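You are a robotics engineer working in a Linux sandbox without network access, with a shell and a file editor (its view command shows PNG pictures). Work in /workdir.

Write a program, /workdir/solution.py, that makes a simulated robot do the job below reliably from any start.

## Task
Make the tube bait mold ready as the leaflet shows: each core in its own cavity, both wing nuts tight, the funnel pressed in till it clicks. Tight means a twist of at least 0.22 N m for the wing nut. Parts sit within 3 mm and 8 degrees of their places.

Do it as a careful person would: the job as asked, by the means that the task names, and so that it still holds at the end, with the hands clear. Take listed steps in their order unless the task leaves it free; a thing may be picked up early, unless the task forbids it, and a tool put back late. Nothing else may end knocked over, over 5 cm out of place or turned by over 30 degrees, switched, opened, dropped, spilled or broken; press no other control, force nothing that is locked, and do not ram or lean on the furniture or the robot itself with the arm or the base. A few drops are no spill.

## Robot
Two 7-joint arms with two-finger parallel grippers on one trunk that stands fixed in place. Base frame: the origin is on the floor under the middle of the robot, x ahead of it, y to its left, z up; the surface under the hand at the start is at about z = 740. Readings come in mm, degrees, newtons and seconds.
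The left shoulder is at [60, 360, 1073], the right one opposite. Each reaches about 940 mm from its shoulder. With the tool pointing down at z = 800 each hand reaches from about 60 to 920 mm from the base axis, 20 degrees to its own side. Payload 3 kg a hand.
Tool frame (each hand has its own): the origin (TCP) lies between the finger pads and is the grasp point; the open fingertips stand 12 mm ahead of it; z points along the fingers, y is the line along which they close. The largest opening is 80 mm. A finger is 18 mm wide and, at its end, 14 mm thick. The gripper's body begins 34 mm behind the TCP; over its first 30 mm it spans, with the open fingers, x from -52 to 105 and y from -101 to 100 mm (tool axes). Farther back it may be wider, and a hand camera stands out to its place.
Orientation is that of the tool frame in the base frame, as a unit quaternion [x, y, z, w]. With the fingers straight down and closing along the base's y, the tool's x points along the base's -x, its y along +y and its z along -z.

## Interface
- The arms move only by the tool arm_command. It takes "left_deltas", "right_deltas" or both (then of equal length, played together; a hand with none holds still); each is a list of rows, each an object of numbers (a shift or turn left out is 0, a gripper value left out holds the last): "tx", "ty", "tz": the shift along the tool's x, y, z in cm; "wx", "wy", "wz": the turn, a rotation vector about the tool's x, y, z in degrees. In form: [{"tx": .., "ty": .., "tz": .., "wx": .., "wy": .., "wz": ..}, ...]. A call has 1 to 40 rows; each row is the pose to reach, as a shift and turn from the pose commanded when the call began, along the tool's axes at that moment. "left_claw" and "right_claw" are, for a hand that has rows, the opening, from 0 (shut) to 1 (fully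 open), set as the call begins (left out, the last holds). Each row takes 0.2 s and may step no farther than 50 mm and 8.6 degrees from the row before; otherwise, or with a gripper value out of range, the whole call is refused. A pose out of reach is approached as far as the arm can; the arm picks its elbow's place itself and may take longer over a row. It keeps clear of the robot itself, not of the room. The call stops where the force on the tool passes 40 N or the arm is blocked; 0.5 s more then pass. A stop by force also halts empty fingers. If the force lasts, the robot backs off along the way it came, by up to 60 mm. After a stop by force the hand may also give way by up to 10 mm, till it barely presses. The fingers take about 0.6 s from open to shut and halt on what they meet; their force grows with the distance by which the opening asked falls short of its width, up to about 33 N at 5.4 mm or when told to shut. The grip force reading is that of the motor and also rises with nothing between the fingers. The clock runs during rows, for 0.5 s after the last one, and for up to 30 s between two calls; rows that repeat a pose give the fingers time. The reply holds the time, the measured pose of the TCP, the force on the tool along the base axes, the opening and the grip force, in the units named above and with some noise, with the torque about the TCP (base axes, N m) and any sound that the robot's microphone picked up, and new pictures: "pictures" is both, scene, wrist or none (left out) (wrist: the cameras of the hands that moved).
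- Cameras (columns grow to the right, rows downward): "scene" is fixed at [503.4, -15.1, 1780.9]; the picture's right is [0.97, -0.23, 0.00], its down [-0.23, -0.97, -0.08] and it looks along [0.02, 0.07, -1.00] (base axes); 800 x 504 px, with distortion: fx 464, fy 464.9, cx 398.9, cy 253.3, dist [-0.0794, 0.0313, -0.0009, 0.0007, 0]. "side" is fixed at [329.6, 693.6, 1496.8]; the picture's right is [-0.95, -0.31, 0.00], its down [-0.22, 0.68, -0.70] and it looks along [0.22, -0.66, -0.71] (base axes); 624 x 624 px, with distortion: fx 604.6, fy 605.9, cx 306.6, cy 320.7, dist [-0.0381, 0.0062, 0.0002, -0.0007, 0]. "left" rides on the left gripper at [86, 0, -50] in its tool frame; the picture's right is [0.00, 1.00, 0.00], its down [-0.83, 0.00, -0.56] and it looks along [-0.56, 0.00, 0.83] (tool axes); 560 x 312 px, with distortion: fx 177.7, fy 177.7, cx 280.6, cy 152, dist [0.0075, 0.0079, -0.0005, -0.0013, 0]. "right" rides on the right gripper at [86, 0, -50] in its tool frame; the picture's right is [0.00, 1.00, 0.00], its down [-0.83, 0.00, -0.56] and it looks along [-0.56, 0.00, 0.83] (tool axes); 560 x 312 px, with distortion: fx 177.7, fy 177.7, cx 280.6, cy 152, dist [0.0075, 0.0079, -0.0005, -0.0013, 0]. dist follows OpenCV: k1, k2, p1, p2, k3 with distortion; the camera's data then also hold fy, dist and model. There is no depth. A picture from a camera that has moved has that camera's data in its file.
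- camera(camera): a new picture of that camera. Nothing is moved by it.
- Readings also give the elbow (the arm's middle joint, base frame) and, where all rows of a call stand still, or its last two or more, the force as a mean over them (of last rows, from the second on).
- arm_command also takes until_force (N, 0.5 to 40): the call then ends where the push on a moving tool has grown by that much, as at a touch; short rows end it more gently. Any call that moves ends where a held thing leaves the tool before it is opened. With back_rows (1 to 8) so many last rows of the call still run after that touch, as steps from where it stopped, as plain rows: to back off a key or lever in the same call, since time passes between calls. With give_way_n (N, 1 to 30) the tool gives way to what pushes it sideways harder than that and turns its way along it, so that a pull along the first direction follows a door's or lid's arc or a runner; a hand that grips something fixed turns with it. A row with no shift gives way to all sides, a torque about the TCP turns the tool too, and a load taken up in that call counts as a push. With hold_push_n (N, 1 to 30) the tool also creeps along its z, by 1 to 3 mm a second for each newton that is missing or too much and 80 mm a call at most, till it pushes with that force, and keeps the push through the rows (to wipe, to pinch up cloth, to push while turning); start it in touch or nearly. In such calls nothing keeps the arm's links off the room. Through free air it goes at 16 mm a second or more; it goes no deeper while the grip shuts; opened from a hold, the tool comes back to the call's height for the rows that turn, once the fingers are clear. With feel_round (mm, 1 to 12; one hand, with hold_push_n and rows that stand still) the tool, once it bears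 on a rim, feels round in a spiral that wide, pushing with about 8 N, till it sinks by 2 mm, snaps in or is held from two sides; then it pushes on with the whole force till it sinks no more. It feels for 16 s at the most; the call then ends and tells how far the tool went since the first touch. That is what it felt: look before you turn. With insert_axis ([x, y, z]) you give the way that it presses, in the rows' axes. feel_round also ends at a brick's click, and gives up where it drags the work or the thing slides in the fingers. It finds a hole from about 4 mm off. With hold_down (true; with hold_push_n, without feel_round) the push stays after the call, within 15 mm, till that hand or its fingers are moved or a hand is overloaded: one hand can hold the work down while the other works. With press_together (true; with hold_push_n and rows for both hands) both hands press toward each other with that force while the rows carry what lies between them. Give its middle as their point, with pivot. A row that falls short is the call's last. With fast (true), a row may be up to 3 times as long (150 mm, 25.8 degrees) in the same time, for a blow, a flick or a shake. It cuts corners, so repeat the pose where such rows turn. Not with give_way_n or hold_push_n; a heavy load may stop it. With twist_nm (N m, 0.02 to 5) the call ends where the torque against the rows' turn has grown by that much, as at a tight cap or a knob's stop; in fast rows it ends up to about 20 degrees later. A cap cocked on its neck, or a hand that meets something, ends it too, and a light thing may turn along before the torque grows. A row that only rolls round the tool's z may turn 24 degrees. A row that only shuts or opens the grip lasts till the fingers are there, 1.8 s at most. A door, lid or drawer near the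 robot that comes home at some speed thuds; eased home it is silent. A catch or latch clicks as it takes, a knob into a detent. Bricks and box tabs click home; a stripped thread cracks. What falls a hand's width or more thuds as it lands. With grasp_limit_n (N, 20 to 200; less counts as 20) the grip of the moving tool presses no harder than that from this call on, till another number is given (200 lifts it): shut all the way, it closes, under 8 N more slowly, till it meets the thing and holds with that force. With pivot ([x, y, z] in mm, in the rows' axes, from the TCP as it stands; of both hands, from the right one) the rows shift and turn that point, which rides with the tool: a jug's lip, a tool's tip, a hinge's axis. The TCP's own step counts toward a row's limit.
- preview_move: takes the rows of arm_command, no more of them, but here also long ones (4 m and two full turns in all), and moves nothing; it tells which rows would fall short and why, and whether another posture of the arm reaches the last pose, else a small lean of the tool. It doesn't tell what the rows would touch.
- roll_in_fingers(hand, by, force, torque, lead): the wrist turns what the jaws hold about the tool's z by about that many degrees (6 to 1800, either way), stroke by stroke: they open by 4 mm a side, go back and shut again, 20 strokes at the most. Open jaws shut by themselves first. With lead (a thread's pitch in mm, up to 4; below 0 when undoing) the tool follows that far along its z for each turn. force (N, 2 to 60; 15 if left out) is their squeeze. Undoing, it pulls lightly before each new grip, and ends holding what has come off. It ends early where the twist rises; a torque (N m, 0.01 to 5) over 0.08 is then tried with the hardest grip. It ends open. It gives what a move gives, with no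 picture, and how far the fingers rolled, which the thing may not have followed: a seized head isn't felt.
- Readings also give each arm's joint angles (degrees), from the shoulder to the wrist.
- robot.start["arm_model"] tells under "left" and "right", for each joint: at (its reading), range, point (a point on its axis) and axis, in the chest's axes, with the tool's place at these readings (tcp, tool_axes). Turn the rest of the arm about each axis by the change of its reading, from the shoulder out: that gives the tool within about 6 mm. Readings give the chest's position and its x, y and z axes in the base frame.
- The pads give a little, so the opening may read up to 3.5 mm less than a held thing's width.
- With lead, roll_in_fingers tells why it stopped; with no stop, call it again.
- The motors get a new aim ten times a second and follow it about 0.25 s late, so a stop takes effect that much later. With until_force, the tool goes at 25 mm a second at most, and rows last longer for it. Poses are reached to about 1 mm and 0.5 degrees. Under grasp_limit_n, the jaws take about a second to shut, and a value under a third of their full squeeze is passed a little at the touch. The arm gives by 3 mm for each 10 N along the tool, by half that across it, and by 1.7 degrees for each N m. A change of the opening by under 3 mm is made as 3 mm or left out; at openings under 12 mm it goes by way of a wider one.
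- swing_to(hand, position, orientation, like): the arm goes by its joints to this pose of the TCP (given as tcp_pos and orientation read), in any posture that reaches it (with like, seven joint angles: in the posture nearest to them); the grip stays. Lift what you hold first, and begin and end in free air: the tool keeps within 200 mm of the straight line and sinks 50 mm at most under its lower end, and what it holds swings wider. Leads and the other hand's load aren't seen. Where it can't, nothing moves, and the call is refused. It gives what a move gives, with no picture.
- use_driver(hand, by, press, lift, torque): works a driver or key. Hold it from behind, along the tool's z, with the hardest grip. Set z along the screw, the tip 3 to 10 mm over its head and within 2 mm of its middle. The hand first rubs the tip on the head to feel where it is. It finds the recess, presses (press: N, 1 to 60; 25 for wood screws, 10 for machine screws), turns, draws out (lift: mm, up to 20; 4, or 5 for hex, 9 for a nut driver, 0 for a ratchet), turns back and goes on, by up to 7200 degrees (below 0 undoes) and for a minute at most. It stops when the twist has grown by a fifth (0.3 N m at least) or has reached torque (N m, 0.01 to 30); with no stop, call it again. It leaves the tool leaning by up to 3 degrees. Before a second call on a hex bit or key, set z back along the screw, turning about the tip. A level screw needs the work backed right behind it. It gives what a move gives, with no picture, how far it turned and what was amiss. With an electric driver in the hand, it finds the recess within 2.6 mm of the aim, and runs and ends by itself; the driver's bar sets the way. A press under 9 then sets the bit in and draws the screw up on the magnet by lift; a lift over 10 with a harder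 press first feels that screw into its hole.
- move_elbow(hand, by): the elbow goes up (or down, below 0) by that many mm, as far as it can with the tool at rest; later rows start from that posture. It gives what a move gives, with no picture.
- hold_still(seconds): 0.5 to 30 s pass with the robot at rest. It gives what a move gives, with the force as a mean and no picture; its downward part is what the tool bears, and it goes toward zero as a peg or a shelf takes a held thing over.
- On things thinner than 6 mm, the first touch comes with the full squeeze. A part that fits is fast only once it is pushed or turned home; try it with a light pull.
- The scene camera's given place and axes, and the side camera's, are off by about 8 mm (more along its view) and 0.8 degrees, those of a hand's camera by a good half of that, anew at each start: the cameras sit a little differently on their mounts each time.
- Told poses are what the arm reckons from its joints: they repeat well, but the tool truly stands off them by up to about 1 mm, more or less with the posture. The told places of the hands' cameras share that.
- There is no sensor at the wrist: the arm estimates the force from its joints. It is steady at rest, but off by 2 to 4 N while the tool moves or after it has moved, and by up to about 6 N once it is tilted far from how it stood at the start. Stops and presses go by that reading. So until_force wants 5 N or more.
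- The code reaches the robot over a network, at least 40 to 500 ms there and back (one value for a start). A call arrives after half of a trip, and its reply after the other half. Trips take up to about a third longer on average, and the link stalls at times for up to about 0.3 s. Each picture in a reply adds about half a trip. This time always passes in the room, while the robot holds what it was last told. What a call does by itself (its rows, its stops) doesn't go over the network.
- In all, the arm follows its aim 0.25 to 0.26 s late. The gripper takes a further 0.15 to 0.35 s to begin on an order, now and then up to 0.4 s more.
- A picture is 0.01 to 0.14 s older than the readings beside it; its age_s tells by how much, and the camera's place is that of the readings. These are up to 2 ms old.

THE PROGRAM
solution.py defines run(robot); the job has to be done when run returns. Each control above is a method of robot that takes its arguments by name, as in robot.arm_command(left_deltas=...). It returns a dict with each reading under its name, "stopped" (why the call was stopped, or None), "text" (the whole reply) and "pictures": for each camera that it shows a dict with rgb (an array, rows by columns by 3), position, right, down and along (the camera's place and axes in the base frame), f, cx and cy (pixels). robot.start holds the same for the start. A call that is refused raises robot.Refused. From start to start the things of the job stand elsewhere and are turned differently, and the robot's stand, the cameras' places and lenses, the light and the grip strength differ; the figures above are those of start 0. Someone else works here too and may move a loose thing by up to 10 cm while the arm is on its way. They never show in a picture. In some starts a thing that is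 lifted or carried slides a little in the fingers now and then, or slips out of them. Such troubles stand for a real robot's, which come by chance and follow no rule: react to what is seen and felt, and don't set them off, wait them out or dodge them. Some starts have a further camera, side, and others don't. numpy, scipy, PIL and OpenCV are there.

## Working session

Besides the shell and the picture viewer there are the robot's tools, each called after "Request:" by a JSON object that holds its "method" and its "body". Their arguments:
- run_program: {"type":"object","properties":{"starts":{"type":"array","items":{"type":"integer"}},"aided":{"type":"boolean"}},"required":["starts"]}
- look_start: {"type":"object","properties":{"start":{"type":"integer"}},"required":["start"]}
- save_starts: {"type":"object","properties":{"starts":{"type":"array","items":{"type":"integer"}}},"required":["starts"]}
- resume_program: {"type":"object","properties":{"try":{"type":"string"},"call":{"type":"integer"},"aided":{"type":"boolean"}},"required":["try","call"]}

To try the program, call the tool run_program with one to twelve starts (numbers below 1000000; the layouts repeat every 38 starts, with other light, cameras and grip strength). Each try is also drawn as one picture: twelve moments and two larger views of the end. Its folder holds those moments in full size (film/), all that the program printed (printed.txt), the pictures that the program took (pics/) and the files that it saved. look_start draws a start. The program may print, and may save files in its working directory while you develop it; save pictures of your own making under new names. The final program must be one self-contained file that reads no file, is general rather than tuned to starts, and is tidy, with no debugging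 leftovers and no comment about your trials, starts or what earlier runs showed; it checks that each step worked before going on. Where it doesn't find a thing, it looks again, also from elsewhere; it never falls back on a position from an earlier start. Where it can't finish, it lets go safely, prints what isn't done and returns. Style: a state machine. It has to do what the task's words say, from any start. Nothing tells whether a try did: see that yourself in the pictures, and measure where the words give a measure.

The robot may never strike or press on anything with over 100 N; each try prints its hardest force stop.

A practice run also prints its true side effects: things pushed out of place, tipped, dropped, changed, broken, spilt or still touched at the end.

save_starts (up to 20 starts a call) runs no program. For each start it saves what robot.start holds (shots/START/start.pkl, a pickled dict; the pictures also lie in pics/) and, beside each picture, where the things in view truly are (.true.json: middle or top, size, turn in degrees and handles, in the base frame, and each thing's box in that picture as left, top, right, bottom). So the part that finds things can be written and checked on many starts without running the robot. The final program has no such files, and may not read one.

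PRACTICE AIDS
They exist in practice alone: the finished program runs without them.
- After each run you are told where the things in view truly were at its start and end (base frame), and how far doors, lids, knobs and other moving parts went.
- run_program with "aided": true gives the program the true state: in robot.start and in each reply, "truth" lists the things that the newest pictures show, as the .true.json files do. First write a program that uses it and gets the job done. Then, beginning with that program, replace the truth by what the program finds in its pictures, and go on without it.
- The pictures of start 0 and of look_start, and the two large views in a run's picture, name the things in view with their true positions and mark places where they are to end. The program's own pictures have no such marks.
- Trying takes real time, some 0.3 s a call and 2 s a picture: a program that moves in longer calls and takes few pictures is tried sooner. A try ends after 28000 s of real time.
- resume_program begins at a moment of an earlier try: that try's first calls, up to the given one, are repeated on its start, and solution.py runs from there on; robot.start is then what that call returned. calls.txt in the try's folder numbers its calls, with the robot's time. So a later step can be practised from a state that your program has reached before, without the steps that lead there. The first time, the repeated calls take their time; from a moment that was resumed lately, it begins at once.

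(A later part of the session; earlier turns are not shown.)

```bash
cd /workdir && cat src/50_arm* src/60_room* src/70_plans*
```

```text
# ---------------------------------------------------------------- the arms

DOWN = np.diag([-1.0, 1.0, -1.0])
WIDE = 80.0
FULL_STRETCH = 0.996


def tool_axes(yaw, pitch=0):
    """Fingers down, turned by yaw; pitch raises the camera's side."""
    return turn(np.multiply.outer(yaw, Z)) @ DOWN @ turn(np.multiply.outer(pitch, Y))


def lean_of(where):
    """The level rotation vector that tips the fingers from straight down to where they point."""
    pointing = where[..., :3, 2]
    return unit(np.cross(-Z, pointing)) * angle_between(-Z, pointing)[..., None]


def backed_off(where, height):
    """The tool as nearly straight above as it can be without shifting along the fingers' closing line."""
    return pose(np.multiply.outer(height, unit(Z - where[2, 1] * where[:3, 1]))) @ where


def line_to(start, goal, step, turn_step=6.0):
    """Evenly spaced poses from just after start to goal."""
    shift, spin = goal[:3, 3] - start[:3, 3], turn_vector(goal[:3, :3] @ start[:3, :3].T)
    count = max(1, math.ceil(np.linalg.norm(shift) / step), math.ceil(np.linalg.norm(spin) / turn_step))
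    shares = np.arange(1, count + 1)[:, None] / count
    return list(pose(start[:3, 3] + shares * shift, turn(shares * spin) @ start[:3, :3]))


class Chain:
    """An arm's joints, to tell beforehand what it reaches and where its links will be."""

    def __init__(self, model, chest):
        self.at, self.limits = np.array(model['at']), np.array(model['range'])
        self.points = carry(chest, np.array(model['point']))
        self.axes = unit(np.array(model['axis'])) @ chest[:3, :3].T
        self.tool = chest @ pose(model['tcp'], np.array(model['tool_axes']).T)
        self.shoulder = self.points[0]
        self.sense = np.sign(self.axes[0, 2])

    def bearing(self, position):
        return np.degrees(np.arctan2(position[..., 1] - self.shoulder[1], position[..., 0] - self.shoulder[0]))

    def middle_yaw(self, position):
        return self.bearing(position) - self.sense * self.limits[6].mean()

    def yaw_of(self, where):
        """The tool's yaw, counted within the sweep of the last joint."""
        level = turn(-lean_of(where)) @ where[..., :3, :3] @ DOWN
        middle = self.middle_yaw(where[..., :3, 3])
        return middle + wrap(heading(level) - middle)

    def stretch(self, goals):
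        """The share of their length to which upper arm and forearm have to stretch."""
        elbow, wrist = self.points[3:5]
        hand, shoulder = spot(inverse(self.tool), wrist), spot(inverse(goals), self.shoulder)
        across = np.linalg.norm(shoulder[..., :2], axis=-1) - np.linalg.norm(hand[:2])
        return np.hypot(across, shoulder[..., 2] - hand[2]) / (math.dist(self.shoulder, elbow) + math.dist(elbow, wrist))

    def forward(self, angles):
        moved, points, axes = pose(np.zeros((len(angles), 3))), [], []
        for point, axis, change in zip(self.points, self.axes, (angles - self.at).T):
            points.append(spot(moved, point))
            axes.append(moved[:, :3, :3] @ axis)
            spin = turn(change[:, None] * axis)
            moved = moved @ pose(point - spin @ point, spin)
        return moved @ self.tool, np.stack(points, 1), np.stack(axes, 1)

    def solve(self, goals):
        """For each goal: how strained the posture is (infinite out of reach), and the joints' places."""
        bearing = self.bearing(goals[:, :3, 3])
        angles = np.tile([0.0, 30, 0, 95, 0, 55, 0], (len(goals), 1))
        angles[:, 0], angles[:, 6] = self.sense * bearing, self.sense * (bearing - self.yaw_of(goals))
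        for _ in range(14):
            tool, points, axes = self.forward(angles)
            spin = turn_vector(goals[:, :3, :3] @ np.swapaxes(tool[:, :3, :3], 1, 2))
            error = np.hstack([goals[:, :3, 3] - tool[:, :3, 3], 4 * spin])
            effect = np.dstack([np.radians(np.cross(axes, tool[:, None, :3, 3] - points)), 4 * axes])
            step = (effect @ np.linalg.solve(np.swapaxes(effect, 1, 2) @ effect + 0.05 * np.eye(6), error[..., None]))[..., 0]
            angles += step * 20 / np.maximum(np.abs(step).max(1, keepdims=True), 20)
        room = np.minimum(angles - self.limits[:, 0], self.limits[:, 1] - angles).min(1)
        stretch = self.stretch(goals)
        strain = np.clip(1 - room / 30, 0, None) ** 2 + 3 * np.clip((stretch - 0.9) * 10, 0, None) ** 4
        strain += np.clip(np.abs(angles[:, 4]) / 60 - 0.5, 0, None) ** 2
        return np.where((np.abs(error).max(1) < 4) & (room > 6) & (stretch < FULL_STRETCH), strain, np.inf), points


class Arm:
    """One arm with its gripper and camera. Moves are given as poses in the base frame."""

    def __init__(self, robot, side):
        self.robot, self.side, self.reply = robot, side, robot.start
        chest = pose(robot.start['chest position'], np.array(robot.start['chest axes']).T)
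        self.chain = Chain(robot.start['arm_model'][side], chest)
        self.camera = Camera(robot.start['pictures'][side], self.pose)
        self.outward = np.sign(self.chain.shoulder[1])
        self.park = pose(self.chain.shoulder * (1, 1, 0) + (340, 130 * self.outward, TABLE + 290), DOWN)
        self.mold = None
        self.clicked = False

    def read(self, name):
        return self.reply[f'{self.side}_{name}']

    @property
    def pose(self):
        return pose(self.read('tcp_pos'), Rotation.from_quat(self.read('orientation')).as_matrix())

    @property
    def opening(self):
        return self.read('grip_width')

    def rows(self, poses):
        steps = inverse(self.pose) @ np.array(poses)
        values = np.hstack([steps[:, :3, 3] / 10, turn_vector(steps[:, :3, :3])])
        return [dict(zip(('tx', 'ty', 'tz', 'wx', 'wy', 'wz'), map(float, row))) for row in values]

    def command(self, poses, opening=None, **options):
        options[f'{self.side}_deltas'] = self.rows(poses)
        if opening is not None:
            options[f'{self.side}_claw'] = float(np.clip(opening / WIDE, 0, 1))
        self.reply = self.robot.arm_command(**options)
        self.clicked |= any(line.startswith('heard') and ('snap' in line or 'click' in line)
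                            for line in self.reply['text'].splitlines())
        return not self.reply['stopped']

    def follow(self, poses, opening=None, **options):
        """Goes through closely spaced poses; False if it was stopped or fell short."""
        for first in range(0, len(poses), 24):
            piece = poses[first:first + 24]
            if not self.command(line_to(self.pose, piece[0], 45, 8) + piece[1:], opening, **options):
                return False
            if np.linalg.norm(self.pose[:3, 3] - piece[-1][:3, 3]) > 6:
                return False
        return True

    def slide(self, goal, step, **options):
        return self.follow(line_to(self.pose, goal, step), **options)

    def lower(self, poses, force):
        """Goes through poses till it touches something."""
        self.follow(list(poses), until_force=force)

    def feel_in(self, width, force):
        self.command([self.pose] * 2, hold_push_n=force, feel_round=width, insert_axis=(-self.pose[2, :3]).tolist())

    def twist(self):
        """The mean torque about the vertical that the tool bears at rest."""
        readings = []
        for _ in range(4):
            self.command([self.pose])
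            readings.append(self.read('wrist_torque')[2])
        return np.mean(readings)

    def grip(self, opening):
        self.command([self.pose] * 2, opening)

    def look(self):
        self.command([self.pose] * 2, pictures='wrist')
        return View(self.reply['pictures'][self.side], self.camera, self.pose, self.opening)

    def between(self, start, goal, step):
        """Poses from just after start to goal that turn the way the wrist can."""
        ends = np.array([start, goal])
        places, leans, yaws = ends[:, :3, 3], lean_of(ends), self.chain.yaw_of(ends)
        spin = np.hypot(yaws[1] - yaws[0], np.linalg.norm(leans[1] - leans[0]))
        count = max(1, math.ceil(np.linalg.norm(places[1] - places[0]) / step), math.ceil(spin / 6))
        places, leans, yaws = (np.linspace(*values, count + 1)[1:] for values in (places, leans, yaws))
        return list(pose(places, turn(leans) @ tool_axes(yaws)))


# ---------------------------------------------------------------- room to move

def spaced(low, high, step):
    return np.linspace(low, high, max(2, math.ceil((high - low) / step) + 1))


def box_faces(lows, highs, step):
    points = grid(*[spaced(low, high, step) for low, high in zip(lows, highs)])
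    return points[(np.isclose(points, lows) | np.isclose(points, highs)).any(1)]


def finger_points(narrowest, widest):
    """Points of the space that the fingers sweep between two openings."""
    layers = [grid(spaced(-half, half, 4.5), spaced(narrowest / 2, widest / 2 + thick, 4.5), (z,))
              for z, half, thick in ((12, 9, 14), (5, 9, 15), (-3, 9, 16), (-14, 10, 20), (-26, 11, 25))]
    return np.vstack([layer * (1, side, 1) for layer in layers for side in (1, -1)])


BODY_POINTS = np.vstack([
    grid(spaced(-20, 20, 14), spaced(-101, 101, 14), (-34,)),
    grid((-51, -36, 36, 51), spaced(-101, 101, 14), (-41.5,)),
    grid((-51, 51), spaced(-101, 101, 14), (-56, -72, -100)),
    grid(spaced(63, 87, 12), (-18, -6, 6, 18), (-41.5,)),
    grid((105,), (-18, -6, 6, 18), (-59, -80)),
])
LEAFLET_PLANES = ConvexHull([(x, y, z) for x in (-210, 210) for y, z in ((0, -5), (134, 265), (193, -5))]).equations


class Room:
    """The space that the things on the table leave to a hand."""

    def __init__(self, things):
        self.leaflets = [thing for thing in things if thing.kind is LEAFLET]
        self.tops = heights([solid for thing in things if thing.kind is not LEAFLET for solid in thing.solids])
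        self.near, self.wide = cv2.dilate(self.tops, disc(2.5)), cv2.dilate(self.tops, disc(10))

    @staticmethod
    def sunk(chart, poses, points):
        placed = carry(poses, points)
        return (look_up(chart, placed) - placed[..., 2]).max(-1)

    def depth(self, poses, narrowest, widest):
        """How far each pose would have to rise for the hand to be clear; below 0 it is clear."""
        return np.maximum(self.sunk(self.near, poses, finger_points(narrowest, widest)) + 0.6,
                          self.sunk(self.wide, poses, BODY_POINTS) + 2.5)

    def leaflet_gap(self, points):
        gaps = [(carry(inverse(thing.pose), points) @ LEAFLET_PLANES[:, :3].T + LEAFLET_PLANES[:, 3]).max(-1)
                for thing in self.leaflets]
        return np.min(gaps + [np.full(points.shape[:-1], 1000.0)], 0)

    def strain(self, arm, poses, opening, load=np.zeros((0, 3))):
        """The strain of each pose for an arm; infinite out of reach or too near the leaflet."""
        if not len(poses):
            return np.zeros(0)
        strain, joints = arm.chain.solve(poses)
        hand = np.vstack([BODY_POINTS[::2], finger_points(opening, opening)[::3], load])
        forearm = joints[:, [4]] + np.array([0, 0.25, 0.5])[:, None] * (joints[:, [3]] - joints[:, [4]])
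        links = np.hstack([carry(poses, grid((0,), (0,), (-125, -170, -215, -250))), forearm])
        gap = np.minimum(self.leaflet_gap(carry(poses, hand)).min(1), self.leaflet_gap(links).min(1) - 62)
        return np.where(gap > 7, strain + np.clip(1 - gap / 30, 0, None), np.inf)

    def route(self, arm, start, goal, opening, held=None):
        """Poses that lead up, across over everything and down to the goal; None if there is no way."""
        load = np.zeros((0, 3)) if held is None else carry(held.pose, held.kind.skin)
        body = np.vstack([BODY_POINTS, finger_points(arm.opening, arm.opening), finger_points(opening, opening), load])
        step = 30 if held is None else 22
        for pull in (0, 50, 110, 190):
            stops = [start] + [pose(-min(pull, max(end[0, 3] - 380, 0)) * X) @ end for end in (start, goal)] + [goal]
            across = np.array([start] + [where for a, b in zip(stops, stops[1:]) if not np.allclose(a, b)
                                         for where in arm.between(a, b, step)])
            lift = self.sunk(np.maximum(self.wide, TABLE + 40), across, body) + (9 if held else 16)
            across[:, 2, 3] = np.maximum(across[:, 2, 3], (across[:, 2, 3] + lift).max())
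            climb, descent = line_to(start, across[0], 14), line_to(across[-1], goal, 12)
            if np.isfinite(self.strain(arm, across[min(2, len(across) - 1):], opening, load[::4])).all():
                return climb + list(across) + [across[-1]] + descent
        return None

    def viewpoints(self, arm, target, distance, best_pitch):
        """Tool poses from which the camera has a target in plain view, and how awkward each one is."""
        yaw, pitch, below, farther = grid(range(-180, 180, 20), (-35, -17, 0, 18), (0, 0.25), (1, 1.3, 1.7)).T
        axes, mount = tool_axes(yaw, pitch), arm.camera.mount
        rays = unit(mount[:3, 2] + below[:, None] * mount[:3, 1]) * (distance * farther)[:, None]
        poses = pose(target - (axes @ (mount[:3, 3] + rays)[..., None])[..., 0], axes)
        sight = target + unit(spot(poses, mount[:3, 3]) - target)[:, None] * np.arange(30, distance, 4)[:, None]
        hidden = (look_up(self.tops, sight) > sight[..., 2]).any(1) | (self.leaflet_gap(sight) < 3).any(1)
        strain = np.full(len(poses), np.inf)
        clear = self.depth(poses, WIDE, WIDE) < -10
        strain[clear] = self.strain(arm, poses[clear], WIDE)
        return poses, strain + 3 * hidden + below + 3 * (farther - 1) + np.abs(pitch - best_pitch) / 30


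# ---------------------------------------------------------------- plans

BACK_OFF = 35.0
MOVE_COST = 1.5


@dataclass
class Plan:
    """One move of a thing: by which arm and grasp, from which tool pose, to which pose of the thing."""
    arm: Arm
    grasp: Grasp
    pick: np.ndarray
    cost: float
    goal: np.ndarray = None
    seats: bool = False


def awkwardness(room, arm, poses, grasps, limit=400):
    """How awkward each tool pose is with its grasp; infinite where it cannot be taken."""
    lean, slant = np.linalg.norm(lean_of(poses), axis=1), np.abs(poses[:, 2, 1])
    possible = (lean < 53) & (slant < 0.34) & (arm.chain.stretch(poses) < FULL_STRETCH)
    cost = np.where(possible, (lean / 45) ** 2 + 2 * slant, np.inf)
    widths = np.array([grasp.width for grasp in grasps])
    for width in np.unique(widths):
        rows = np.flatnonzero((widths == width) & np.isfinite(cost))
        if len(rows):
            cost[rows] += np.where(room.depth(poses[rows], width, width + GAPE) < 0, 0, np.inf)
            cost[rows] += 0.5 * (room.depth(poses[rows], width, width + GAPE + 12) > 0)
    cost += [grasp.cost for grasp in grasps]
    rows = np.flatnonzero(np.isfinite(cost))
    rows = np.random.default_rng(0).permutation(rows)
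    rows = rows[np.argsort(cost[rows] // 1.0, kind='stable')]
    cost[rows[limit:]] = np.inf
    rows = rows[:limit]
    for width in np.unique(widths[rows]):
        same = rows[widths[rows] == width]
        cost[same] += room.strain(arm, poses[same], width + GAPE)
        same = same[np.isfinite(cost[same])]
        cost[same] += 0.3 * room.strain(arm, raised(poses[same], BACK_OFF + 10), width + GAPE)
    return cost


def easiest(room, arm, places, grasps):
    """For each grasp: the cost of the easiest of the places, and that place."""
    poses = places[:, None] @ np.array([grasp.tool for grasp in grasps])
    cost = awkwardness(room, arm, poses.reshape(-1, 4, 4), grasps * len(places)).reshape(len(places), -1)
    return cost.min(0), places[cost.argmin(0)]


def levelled(kind, where):
    """A lying nut rocks on its hub; it is grasped as if its wings lay level."""
    if kind is not NUT or abs(where[2, 2]) > 0.5:
        return where
    return where @ pose(axes=turn(-np.degrees(np.arctan(where[2, 0] / where[2, 1])) * Z))


def set_down_poses(kind, goals, tools):
    """The goals tipped a little toward an upright hand, no farther than the thing falls back by itself."""
    lean = lean_of(goals @ tools)
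    ease = np.clip(np.linalg.norm(lean, axis=-1, keepdims=True) - 30, 0, kind.settles)
    tipped = pose(goals[..., :3, 3], turn(-unit(lean) * ease) @ goals[..., :3, :3])
    tipped[..., 2, 3] += (carry(goals, kind.shape.corners)[..., 2].min(-1)
                          - carry(tipped, kind.shape.corners)[..., 2].min(-1))
    return tipped


class Planner:
    """Finds the next move that brings a thing to its seat, by way of the table where one move will not do."""

    def __init__(self, kind, arms, room, area, seat, rng):
        self.kind, self.arms, self.room, self.area, self.rng = kind, arms, room, area, rng
        self.seats = seat @ (spins(24) if kind is NUT else kind.twins)

    def plan(self, where, favourite=None, jitter=0.0):
        """The cheapest next move. It keeps to the favourite arm if it can; jitter varies the choice of grasp."""
        def bias(arm):
            return self.rng.uniform(0, jitter) + 1.2 * (favourite not in (None, arm))

        where, found = levelled(self.kind, where), []
        for moves in range(4):
            if not found or moves == found[0][0] + 1 and found[0][1].cost > MOVE_COST * moves:
                found += [(moves, plan) for plan in self.search(where, moves, bias)[:1]]
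        if found:
            return min((plan for _, plan in found), key=lambda plan: plan.cost)
        return self.shift(where, self.picks(where[None], self.kind.loose_grasps(where), bias))

    def shift(self, where, picks):
        """The easiest way to put it in a roomy place, lying as it did."""
        foot = carry(where, self.kind.shape.corners)[:, 2].min()
        shifts = self.stopovers(picks, [pose(np.append(-self.kind.centre(where)[:2], -foot)) @ where])
        return next(filter(self.passable, sorted(shifts, key=lambda plan: plan.cost)), None)

    def search(self, where, moves, bias=lambda arm: 0):
        """The best first moves after which the thing is seated in so many more, costed with those."""
        kind = self.kind
        picks = self.picks(where @ kind.twins, [grasp for grasp in kind.grasps if moves or grasp.seats], bias)
        if not moves:
            plans = sorted(self.seatings(picks), key=lambda plan: plan.cost)
            return list(itertools.islice(filter(self.passable, plans[:12]), 1))
        attitudes = [kind.resting(rest, 0, 0, 0, 0) for rest in kind.rests if rest.moves == moves - 1]
        plans = sorted(self.stopovers(picks, attitudes), key=lambda plan: plan.cost)[:(12, 16, 4)[moves - 1]]
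        whole = (replace(plan, cost=plan.cost + MOVE_COST + after.cost)
                 for plan in filter(self.passable, plans) for after in self.search(plan.goal, moves - 1)[:1])
        return sorted(itertools.islice(whole, 4 - moves), key=lambda plan: plan.cost)

    def passable(self, plan):
        """Whether the arm finds its way to the thing, and on with it."""
        put = raised(plan.goal @ plan.grasp.tool, BACK_OFF / 2)
        held = Thing(self.kind, inverse(plan.grasp.tool))
        return (self.room.route(plan.arm, plan.pick, put, plan.grasp.width, held)
                and self.room.route(plan.arm, plan.arm.park, raised(plan.pick, BACK_OFF), plan.grasp.width + GAPE))

    def picks(self, places, grasps, bias):
        found = []
        for arm in self.arms if grasps else ():
            found += [Plan(arm, grasp, place @ grasp.tool, cost + bias(arm))
                      for grasp, cost, place in zip(grasps, *easiest(self.room, arm, places, grasps)) if np.isfinite(cost)]
        return found

    def seatings(self, picks):
        for arm in self.arms:
            own = [pick for pick in picks if pick.arm is arm]
            if own:
                costs, goals = easiest(self.room, arm, self.seats, [pick.grasp for pick in own])
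                yield from (replace(pick, goal=goal, seats=True, cost=pick.cost + cost)
                            for pick, cost, goal in zip(own, costs, goals) if np.isfinite(cost))

    def free_places(self, origin):
        """Roomy places on the table, near the seat, the arms and where the thing comes from."""
        places = grid(*[np.arange(0, size, 5) for size in CHART_SIZE]) * CELL + CHART_CORNER
        bare = cv2.distanceTransform((self.room.tops <= TABLE).astype(np.uint8), cv2.DIST_L2, 5) * CELL
        inland = cv2.distanceTransform(self.area, cv2.DIST_L2, 5) * CELL
        gap = np.minimum(look_up(bare, places), self.room.leaflet_gap(np.insert(places, 2, TABLE + 60, 1)) - 20)
        gap = np.minimum(gap, look_up(inland, places) * 1.5 - 40) - self.kind.radius
        reach = np.max([np.linalg.norm(places - arm.chain.shoulder[:2], axis=1) for arm in self.arms], 0)
        merit = np.minimum(gap, 100) - 0.12 * np.linalg.norm(places - origin[:2], axis=1)
        merit -= 0.3 * np.clip(reach - 720, 0, None) + 0.1 * np.linalg.norm(places - self.seats[0, :2, 3], axis=1)
        merit = np.where(gap > 12, merit + self.rng.uniform(0, 8, len(merit)), -np.inf)
        for _ in range(5):
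            place = places[merit.argmax()]
            if np.isfinite(merit.max()):
                yield place
            merit[np.linalg.norm(places - place, axis=1) < 90] = -np.inf

    def stopovers(self, picks, attitudes):
        """For each roomy place, arm and attitude of the thing: the easiest ways to put it there."""
        if not picks:
            return
        for rank, place in enumerate(self.free_places(picks[0].pick[:3, 3])):
            for arm, attitude in itertools.product(self.arms, attitudes):
                own = [pick for pick in picks if pick.arm is arm]
                if not own:
                    continue
                goals = np.repeat(pose(np.append(place, TABLE)) @ spins(12) @ attitude, len(own), 0)
                plans = own * 12
                tools = np.array([plan.grasp.tool for plan in plans])
                eased = set_down_poses(self.kind, goals, tools)
                costs = awkwardness(self.room, arm, eased @ tools, [plan.grasp for plan in plans], 200)
                costs += [plan.cost for plan in plans]
                costs += 0.25 * rank + angle_between(eased[:, :3, 2], goals[:, :3, 2]) / 20
                by_yaw = costs.reshape(12, -1)
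                for row in sorted((third + by_yaw[third:third + 4].min(1).argmin() for third in (0, 4, 8))):
                    best = row * len(own) + by_yaw[row].argmin()
                    if np.isfinite(costs[best]):
                        yield replace(plans[best], goal=goals[best], cost=costs[best])
```

```bash
cd /workdir && cat src/80_job*; 
```

```text
# ---------------------------------------------------------------- the job

FAINT = 0.3
CLEAR = 0.42
THREAD = 7.0
TIGHT = 0.45
SETBACKS = 12


class Setback(Exception):
    """A step did not turn out as it should."""


def require(condition, otherwise):
    if not condition:
        raise Setback(otherwise)


@dataclass(eq=False)
class Task:
    """A thing to be put in. seat is in the mold's frame; from rim above it on, the thing is in its hole."""
    name: str
    kind: Kind
    seat: np.ndarray
    rim: float
    sitting: Thing = None
    fastened: bool = False

    @property
    def done(self):
        return self.sitting is not None and (self.fastened or self.kind not in (NUT, FUNNEL))

    @cached_property
    def showing(self):
        """Its kind, cut down to what sticks out of the mold."""
        return self.kind if self.kind in (LID, NUT) else replace(self.kind, shape=self.kind.shape.above(self.rim))

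    def sighted(self, mold, views):
        """The thing as the views show it in its seat, or None if they do not."""
        kind, seat = self.showing, mold @ self.seat
        guesses = seat[None]
        if kind is NUT:
            guesses = np.vstack([raised(seat, -depth) @ spins(24)[:12] for depth in (0, THREAD / 2, THREAD)])
        guess = max(guesses, key=lambda where: judge(kind, where, views).score)
        seen = judge(kind, refine(kind.shape, guess, views, (1, 1, 1.5, 2, 2, 5), pose(kind.centre(guess))), views)
        off, tilt = np.linalg.norm(seen.centre - kind.centre(guess)), angle_between(seen.pose[:3, 2], Z)
        return seen if seen.quality > FAINT and off < 2.5 and tilt < (1.5 if kind is LID else 8) else None


def leaflet_steps():
    tasks = [Task(kind.name, kind, pose((*pocket, PLATE - 8)), 8) for kind, pocket in zip(CORES, POCKETS)]
    orders = 'first', 'second'
    tasks += [Task(f'{order} dowel pin', PIN, pose((*hole, PLATE - 11)), 11) for order, hole in zip(orders, DOWELS)]
    tasks += [Task(LID.name, LID, pose(PLATE * Z), 28)]
    tasks += [Task(f'{order} wing nut', NUT, pose((*stud, LID_TOP + THREAD)), 5) for order, stud in zip(orders, STUDS)]
    return tasks + [Task(FUNNEL.name, FUNNEL, pose((*SPRUE, LID_TOP - 9)), 9)]


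class State(Enum):
    EXPLORE = auto()
    SURVEY = auto()
    CALIBRATE = auto()
    FIND = auto()
    CHOOSE = auto()
    INSPECT = auto()
    PICK = auto()
    CARRY = auto()
    SET_DOWN = auto()
    SEAT = auto()
    CHECK = auto()
    TIGHTEN = auto()
    PRESS = auto()
    REVIEW = auto()
    RECOVER = auto()
    LEAVE = auto()
    END = auto()


class Job:
    """The state machine. Each state is the method of its name, which returns the next state or raises Setback."""

    def __init__(self, robot):
        self.robot, self.rng = robot, np.random.default_rng(0)
        self.arms = [Arm(robot, 'left'), Arm(robot, 'right')]
        self.tasks = leaflet_steps()
        self.task = self.tasks[0]
        self.area = self.leaflet = self.mold = self.rack = None
        self.views, self.loose, self.doubted = [], [], []
        self.thing = self.plan = self.held = None
        self.setbacks = self.moves = 0
        self.reviewed = False

    def run(self):
        state = State.EXPLORE
        while state is not State.END:
            try:
                state = getattr(self, state.name.lower())()
            except (Setback, self.robot.Refused) as setback:
                print(f'{self.task.name}: {setback}')
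                self.setbacks += 1
                state = State.RECOVER if self.setbacks < SETBACKS + 4 else State.END
        undone = [task.name for task in self.tasks if not task.done]
        print(f'Not done: {", ".join(undone)}.' if undone else 'The mold is ready.')

    # ------------------------------------------------------------ what is known

    def sticking_out(self):
        """The things that sit in the mold and are not part of its shape."""
        return [task.sitting for task in self.tasks
                if task.sitting and (self.mold.kind is MOLD or task.kind in (NUT, FUNNEL))]

    def room(self, without=None):
        things = [self.leaflet, self.mold, self.rack] + self.loose + self.sticking_out()
        return Room([thing for thing in things if thing and thing is not without])

    def floor(self, without=None):
        """A chart of the flat tops on which a thing may lie."""
        slabs = [thing for thing in self.loose + [self.rack] if thing and thing.kind in (LID, RACK) and thing is not without]
        return heights(self.mold.solids[:2] + [thing.solids[0] for thing in slabs])

    def planner(self):
        seat = self.mold.pose @ self.task.seat
        return Planner(self.task.kind, self.arms, self.room(self.thing), self.area, seat, self.rng)

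    def replan(self, favourite=None):
        self.plan = self.planner().plan(self.thing.pose, favourite, 0.7 * min(self.setbacks, 3))
        require(self.plan, 'there is no way to take it')

    def sight_mold(self, views, before=()):
        """The mold's pose as the arm in use sees it in these views, past the solids before it."""
        hidden = list(before) + [solid for thing in self.sticking_out() for solid in thing.solids]
        return refine(self.mold.kind.shape, self.arm.mold, [view.without(hidden) for view in views],
                      (0.7, 0.7, 0.5, 0.1, 0.1, 0.2), reaches=(3, 2, 2))

    def holding(self):
        if self.held is None:
            return False
        grasp = self.plan.grasp
        return self.arm.opening > 3 if grasp.loose else abs(self.arm.opening + 0.6 - grasp.width) < 2.5

    # ------------------------------------------------------------ getting about

    def use(self, arm):
        """Gets the other arm out of this one's way."""
        if arm is not self.arm:
            self.travel(self.arm.park)
            self.arm = arm

    def travel(self, goal, opening=WIDE):
        arm = self.arm
        if self.held is None:
            route = self.room().route(arm, arm.pose, goal, opening)
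        else:
            route = self.room(self.thing).route(arm, arm.pose, goal, arm.opening, Thing(self.thing.kind, self.held))
        require(route, 'there is no way for the arm')
        if self.held is None and abs(arm.opening - opening) > 3:
            arm.grip(opening)
        require(arm.follow(route), f'the arm did not get there ({arm.reply["stopped"]})')

    def let_go(self, opening):
        """Opens the fingers and rises till they could open fully."""
        arm = self.arm
        arm.grip(min(opening, WIDE))
        self.held = None
        height = max(BACK_OFF, self.room().depth(arm.pose[None], 0, WIDE)[0] + 8)
        require(arm.slide(backed_off(arm.pose, height), 6), 'the hand did not come clear')

    def look_round(self, target, distance, count, pitch=0, yaw=None):
        """Views of a target from so many different sides."""
        arm, room, views = self.arm, self.room(), []
        poses, costs = room.viewpoints(arm, target, distance, pitch)
        yaws = arm.chain.yaw_of(poses)
        costs += self.rng.uniform(0, 0.3 * min(self.setbacks, 3), len(costs))
        for _ in range(count):
            turning = np.abs(yaws - arm.chain.yaw_of(arm.pose)) / 250 if yaw is None else np.abs(yaws - yaw) / 60
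            order = np.argsort(costs + turning)[:8]
            best = next((k for k in order if np.isfinite(costs[k]) and room.route(arm, arm.pose, poses[k], WIDE)), None)
            if best is not None:
                self.travel(poses[best])
                views.append(arm.look())
                costs += 4 * np.clip(1 - np.abs(wrap(yaws - yaws[best])) / 80, 0, None)
        return views

    def look_at_mold(self, count):
        views = self.look_round(spot(self.mold.pose, PLATE * Z), 145, count)
        require(views, 'the mold is out of reach')
        return views

    # ------------------------------------------------------------ states: finding

    def explore(self):
        """Looks over the table from high up for its extent and for the leaflet, which the arms have to avoid."""
        views = []
        self.use(self.arms[1])
        for arm in self.arms:
            self.use(arm)
            ahead, own = 60 * (self.setbacks % 3), []
            for inward, yaw in (0, -30), (210, -10), (420, 0):
                self.travel(pose(arm.park[:3, 3] + (ahead + 40, -inward * arm.outward, 0), tool_axes(yaw * arm.outward)))
                own.append(arm.look())
            arm.camera.learn_table(own)
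            views += own
        mosaic = Mosaic(views, TABLE + 8)
        self.area = table_area(mosaic)
        require(self.area.any(), 'the table is not in sight')
        leaflet = find_leaflet(mosaic, self.area)
        require(leaflet.quality > CLEAR, 'the leaflet is not in sight')
        self.leaflet = leaflet
        return State.SURVEY

    def survey(self):
        """Takes pictures of all the table within reach, each time from somewhat other places."""
        places = np.argwhere(self.area) * CELL + CHART_CORNER
        places = places[np.min([np.linalg.norm(places - arm.chain.shoulder[:2], axis=1) for arm in self.arms], 0) < 900]
        targets = grid(*[spaced(low + 100, high - 100, 250) for low, high in zip(places.min(0), places.max(0))], (TABLE,))
        targets[:, :2] += self.rng.uniform(-20, 20, (len(targets), 2)) * min(self.setbacks, 3)
        targets = targets[self.room().leaflet_gap(targets) > 0]
        middle, self.views = np.clip(np.median(targets[:, 1]), -100, 100), []
        for arm in sorted(self.arms, key=lambda arm: arm is not self.arm):
            self.use(arm)
            views = [view for target in targets if (target[1] > middle) == (arm.outward > 0)
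                     for view in self.look_round(target, 280, 1, 18, 0)]
            if arm.mold is None:
                require(views, 'the table is out of reach')
                arm.camera.learn_mount(views)
            self.views += views
        if any(arm.mold is None for arm in self.arms):
            return State.CALIBRATE
        self.use(min(self.arms, key=lambda arm: math.dist(arm.chain.shoulder, self.mold.centre)))
        self.views += self.look_at_mold(3)
        return State.FIND

    def calibrate(self):
        """Finds the mold, and with it how each hand's camera really sits."""
        mosaic = Mosaic(self.views, TABLE + 8)
        self.area = table_area(mosaic)
        mold = find_slab(MOLD, mosaic, self.area, self.leaflet.solids)
        require(mold.quality > FAINT, 'the mold is not in sight')
        self.mold = mold
        for arm in sorted(self.arms, key=lambda arm: arm is not self.arm):
            self.use(arm)
            close = self.look_at_mold(4)
            where = locate_again(self.mold, TABLE, close).pose
            views = close + [view for view in self.views if view.camera is arm.camera]
            where = refine(MOLD.shape, where, views, (5, 5, 1, 0.2, 0.2, 2), None, (6, 4, 3, 2, 2), [arm.camera])
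            require(judge(MOLD, where, close).quality > CLEAR, 'the mold is not where it seemed to be')
            arm.mold = self.mold.pose = where
            self.views += close
        self.leaflet.pose = refine(LEAFLET.shape, self.leaflet.pose, self.views, (8, 8, 1, 0.1, 0.1, 2))
        return State.FIND

    def find(self):
        """Finds the loose things in the survey's pictures."""
        task, fixed = self.task, self.leaflet.solids + self.mold.solids
        if not task.sitting and self.moves:
            self.note_seated(task.sighted(self.sight_mold(self.views[-3:]), self.views[-3:]))
        wanted = [task.kind for task in self.tasks if not task.sitting]
        mosaic = Mosaic(self.views, TABLE + 8)
        rack = find_slab(RACK, mosaic, self.area, fixed)
        self.rack = rack if rack.quality > CLEAR else self.rack
        self.loose = [find_slab(LID, mosaic, self.area, fixed)] if LID in wanted else []
        self.loose = [thing for thing in self.loose if thing.quality > FAINT]
        floor, area = self.floor(), cv2.erode(self.area, disc(8))
        mosaic = Mosaic(self.views, floor + 9)
        for kind in filter(wanted.count, CORES + [FUNNEL, NUT, PIN]):
            known = self.leaflet.solids + (self.rack.solids if self.rack and kind in (NUT, FUNNEL, PIN) else [])
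            known += [solid for thing in self.loose + self.sticking_out() + [self.mold]
                      for solid, (_, paint) in zip(thing.solids, thing.kind.shape.solids) if paint or kind is PIN]
            matches = list(find_parts(kind, wanted.count(kind) + (4 if kind is PIN else 2), mosaic, area, floor, known))
            for match in matches:
                match.quality -= 0.15 * sum(other.kind is kind and math.dist(other.centre, match.centre) < 12
                                            for other in self.doubted)
            for match in sorted(matches, key=lambda match: -match.quality):
                same = [other for other in self.loose if other.kind is kind]
                if (match.quality > FAINT and len(same) < wanted.count(kind)
                        and all(math.dist(other.centre, match.centre) > 20 for other in same)):
                    self.loose.append(match)
        return State.CHOOSE

    def choose(self):
        """Takes up the first step of the leaflet that is not done, and plans its next move."""
        task = next((task for task in self.tasks if not task.done), None)
        if (task is None or task.kind is LID) and not self.reviewed:
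            return State.REVIEW
        if task is None:
            return State.LEAVE
        if self.tasks.index(task) > self.tasks.index(self.task):
            self.setbacks = self.moves = 0
        self.task = task
        if task.sitting:
            return State.TIGHTEN if task.kind is NUT else State.PRESS
        seat = spot(self.mold.pose, task.seat[:3, 3])
        things = [thing for thing in self.loose if thing.kind is task.kind]
        require(things, 'it is not in sight')
        if self.thing not in things:
            self.thing = min(things, key=lambda thing: math.dist(thing.centre, seat))
        self.replan()
        return State.INSPECT

    def inspect(self):
        """Looks at the thing from close by with the arm that is to take it, and plans with what that shows."""
        thing = self.thing
        self.use(self.plan.arm)
        views = self.look_round(thing.centre, 125 + thing.kind.radius / 2, 2)
        require(views, 'there is no place to look at it from')
        seen = locate_again(thing, look_up(self.floor(thing), thing.centre), views)
        if seen.quality < CLEAR:
            self.doubted.append(thing)
            raise Setback('it is not where it was seen')
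        thing.pose = seen.pose
        self.replan(self.arm)
        return State.PICK if self.plan.arm is self.arm else State.INSPECT

    # ------------------------------------------------------------ states: handling

    def pick(self):
        """Makes sure from just above that the thing is still there, and takes it."""
        arm, thing, grasp = self.arm, self.thing, self.plan.grasp
        self.moves += 1
        require(self.moves < 14, 'it has been moved often and is no nearer to its seat')
        self.travel(backed_off(self.plan.pick, BACK_OFF), grasp.width + GAPE)
        views = [arm.look()]
        seen = refine(thing.kind.shape, thing.pose, views, (1, 1, 0.3, 0.3, 0.3, 1.5), pose(thing.centre))
        require(judge(thing.kind, seen, views).quality > FAINT, 'it is no longer where it was')
        pick = seen @ inverse(thing.pose) @ self.plan.pick
        arm.lower(backed_off(pick, np.append(np.arange(BACK_OFF - 3, 7, -2.5), np.linspace(6, 0, 5))), 8)
        require(arm.pose[2, 3] - pick[2, 3] < 2.5, 'the fingers met something on their way down')
        arm.grip(0)
        self.held = inverse(arm.pose) @ pick @ inverse(grasp.tool)
        self.held[1, 3] = inverse(grasp.tool)[1, 3]
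        require(self.holding(), 'the fingers did not get hold of it as planned')
        return State.CARRY

    def carry(self):
        """Brings the thing over its seat, or over the place where it is to be put down."""
        plan, grasp = self.plan, inverse(self.held)
        if plan.seats:
            self.travel(raised(self.arm.mold @ inverse(self.mold.pose) @ plan.goal @ grasp, self.task.rim + 9))
        else:
            self.travel(raised(set_down_poses(self.thing.kind, plan.goal, grasp) @ grasp, 16))
        require(self.holding(), 'it has slipped')
        return State.SEAT if plan.seats else State.SET_DOWN

    def set_down(self):
        """Lowers the thing onto the table, to take it again in a better way."""
        self.arm.lower(raised(self.arm.pose, -np.arange(1.25, 21, 1.25)), 6)
        self.thing.pose = self.plan.goal
        self.let_go(self.arm.opening + GAPE)
        return State.CHOOSE if self.setbacks < SETBACKS else State.LEAVE

    def seat(self):
        """Lines the held thing up with its hole by sight, lowers it, and feels it in if it bears on the rim."""
        arm, task = self.arm, self.task
        arm.clicked = False
        for spiral in (3, 5):
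            view = arm.look()
            require(self.holding(), 'it has slipped')
            held = locate_held(task.kind, view.tool @ self.held, view)
            self.held = inverse(view.tool) @ held.pose
            goal = self.sight_mold([view], held.solids) @ inverse(self.mold.pose) @ self.plan.goal @ inverse(self.held)
            arm.slide(raised(goal, task.rim + 7), 3)
            arm.lower(raised(goal, np.arange(task.rim + 6, -4, -1.25)), 8)
            if arm.pose[2, 3] - goal[2, 3] > 1.5 and self.holding():
                arm.feel_in(spiral, 14)
            require(self.holding(), 'it has slipped')
            if arm.pose[2, 3] - goal[2, 3] < min(task.rim - 2, 4):
                self.let_go(arm.opening + GAPE)
                return State.CHECK
            arm.slide(raised(arm.pose, goal[2, 3] + task.rim + 9 - arm.pose[2, 3]), 3)
        raise Setback('it does not go in')

    def check(self):
        """Looks whether the thing sits in its place."""
        views = [self.arm.look()]
        seen = self.task.sighted(self.arm.mold, views)
        if not seen:
            views = self.look_round(spot(self.mold.pose, self.task.seat[:3, 3] + 15 * Z), 130, 2)
            seen = self.task.sighted(self.arm.mold, views)
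        require(seen, 'it does not sit in its place')
        self.loose.remove(self.thing)
        self.note_seated(seen)
        return State.CHOOSE

    def note_seated(self, seen):
        self.task.sitting = seen
        if seen and seen.kind is LID:
            self.mold.kind, self.reviewed = CLOSED_MOLD, False

    def tighten(self):
        """Runs the wing nut down by half turns, holding it by its hub, till it is tight."""
        task, opening = self.task, 50
        hub = task.seat[:3, 3] + (16 - THREAD) * Z
        room, place = self.room(task.sitting), spot(self.mold.pose, hub)
        self.use(min(self.arms, key=lambda arm: (arm is not self.arm) + room.strain(
            arm, pose(place, tool_axes(arm.chain.middle_yaw(place) + np.arange(-90, 91, 30))), opening).max()))
        arm = self.arm
        last = arm.chain.middle_yaw(place) - 85
        first = last + 15 + (heading(task.sitting.pose) - last - 15) % 180
        self.travel(pose(place + BACK_OFF * Z, tool_axes(first)), opening)
        views = [arm.look()]
        mold = self.sight_mold(views)
        task.sitting = task.sighted(mold, views)
        require(task.sitting, 'it is not on its stud')
        place, first = spot(mold, hub), first + wrap(2 * (heading(task.sitting.pose) - first)) / 2
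        arm.slide(pose(place + BACK_OFF * Z, tool_axes(first)), 3)
        arm.lower(raised(pose(place, tool_axes(first)), np.linspace(BACK_OFF, 0, 16)), 8)
        require(arm.pose[2, 3] - place[2] < 2.5, 'the fingers met something on their way down')
        for _ in range(16):
            arm.grip(0)
            require(13 < arm.opening < 20, 'the fingers did not get hold of its hub')
            if self.stroke(last):
                self.let_go(opening)
                task.sitting = task.sighted(mold, [arm.look()])
                require(task.sitting, 'it is not on its stud')
                task.fastened = True
                return State.CHOOSE
            arm.grip(opening)
            back = arm.chain.yaw_of(arm.pose) + 180
            require(arm.follow(arm.between(arm.pose, pose(place, tool_axes(back)), 3)), 'the fingers met something')
        raise Setback('it does not get tight')

    def stroke(self, last):
        """Turns the nut on to a yaw under a light push; whether it got tight on the way."""
        arm = self.arm
        while arm.chain.yaw_of(arm.pose) > last + 5:
            poses = arm.between(arm.pose, pose(arm.pose[:3, 3], tool_axes(last)), 3)
            if arm.command(poses, hold_push_n=6, twist_nm=0.35) and arm.read('wrist_torque')[2] < 0.3:
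                break
            for _ in range(10):
                if arm.twist() > TIGHT:
                    return True
                arm.command([arm.pose @ pose(axes=turn(4 * Z))])
        return False

    def press(self):
        """Presses the funnel down with the shut fingertips till it clicks."""
        task = self.task
        if not self.arm.clicked:
            mouth = self.task.seat[:3, 3] + FUNNEL.shape.corners[:, 2].max() * Z
            yaw, pitch = grid(range(-180, 180, 15), (-20, -10, 0, 10, 20)).T
            poses = pose(spot(self.arm.mold, mouth), tool_axes(yaw, pitch)) @ pose(np.outer(9 * np.sign(pitch), X) - 12 * Z)
            grasps = [Grasp(pose(), 0, abs(lean) / 10) for lean in pitch]
            costs = awkwardness(self.room(task.sitting), self.arm, poses, grasps)
            costs += np.abs(self.arm.chain.yaw_of(poses) - self.arm.chain.yaw_of(self.arm.pose)) / 250
            require(np.isfinite(costs.min()), 'its mouth is out of reach')
            touch = poses[costs.argmin()]
            self.travel(raised(touch, 12), 0)
            for force in (20, 30, 38):
                if not self.arm.clicked:
                    above = self.arm.pose[2, 3] - touch[2, 3]
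                    self.arm.lower(raised(touch, np.arange(above, -0.7 * force, -1)), force)
                    self.arm.slide(raised(touch, 3), 3)
            self.let_go(0)
            require(self.arm.clicked, 'it does not click')
        task.fastened = True
        return State.CHOOSE

    def review(self):
        """Before the mold is closed, and at the end: looks whether all still sits in its place."""
        views = self.look_at_mold(2)
        mold = self.sight_mold(views)
        for task in self.tasks:
            if task.sitting in self.sticking_out() and not task.sighted(mold, views):
                closer = self.look_round(task.sitting.centre, 130, 2)
                if not task.sighted(mold, closer):
                    task.sitting, task.fastened = None, False
                    raise Setback(f'the {task.name} has left its place')
        self.reviewed = True
        return State.CHOOSE

    # ------------------------------------------------------------ states: trouble and the end

    def recover(self):
        """Puts down what is still held and gets clear; then looks at everything anew, or gives up."""
        arm = self.arm
        if self.held is not None and arm.opening > 3 and arm.pose[2, 3] > self.plan.pick[2, 3] + 8:
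            plan = replace(self.plan, seats=False)
            self.plan = self.planner().shift(plan.pick @ inverse(plan.grasp.tool), [plan])
            if self.plan:
                self.plan.grasp = replace(plan.grasp, loose=True)
                return State.CARRY
            self.plan = plan
            arm.lower(raised(arm.pose, -np.arange(1.5, 120, 1.5)), 6)
        self.let_go(arm.opening + GAPE * (arm.read('grasp_force') > 5))
        if self.setbacks >= SETBACKS:
            return State.LEAVE
        return State.SURVEY if self.leaflet else State.EXPLORE

    def leave(self):
        """Takes the hands clear of the work."""
        self.travel(self.arm.park)
        return State.END


def run(robot):
    Job(robot).run()
```

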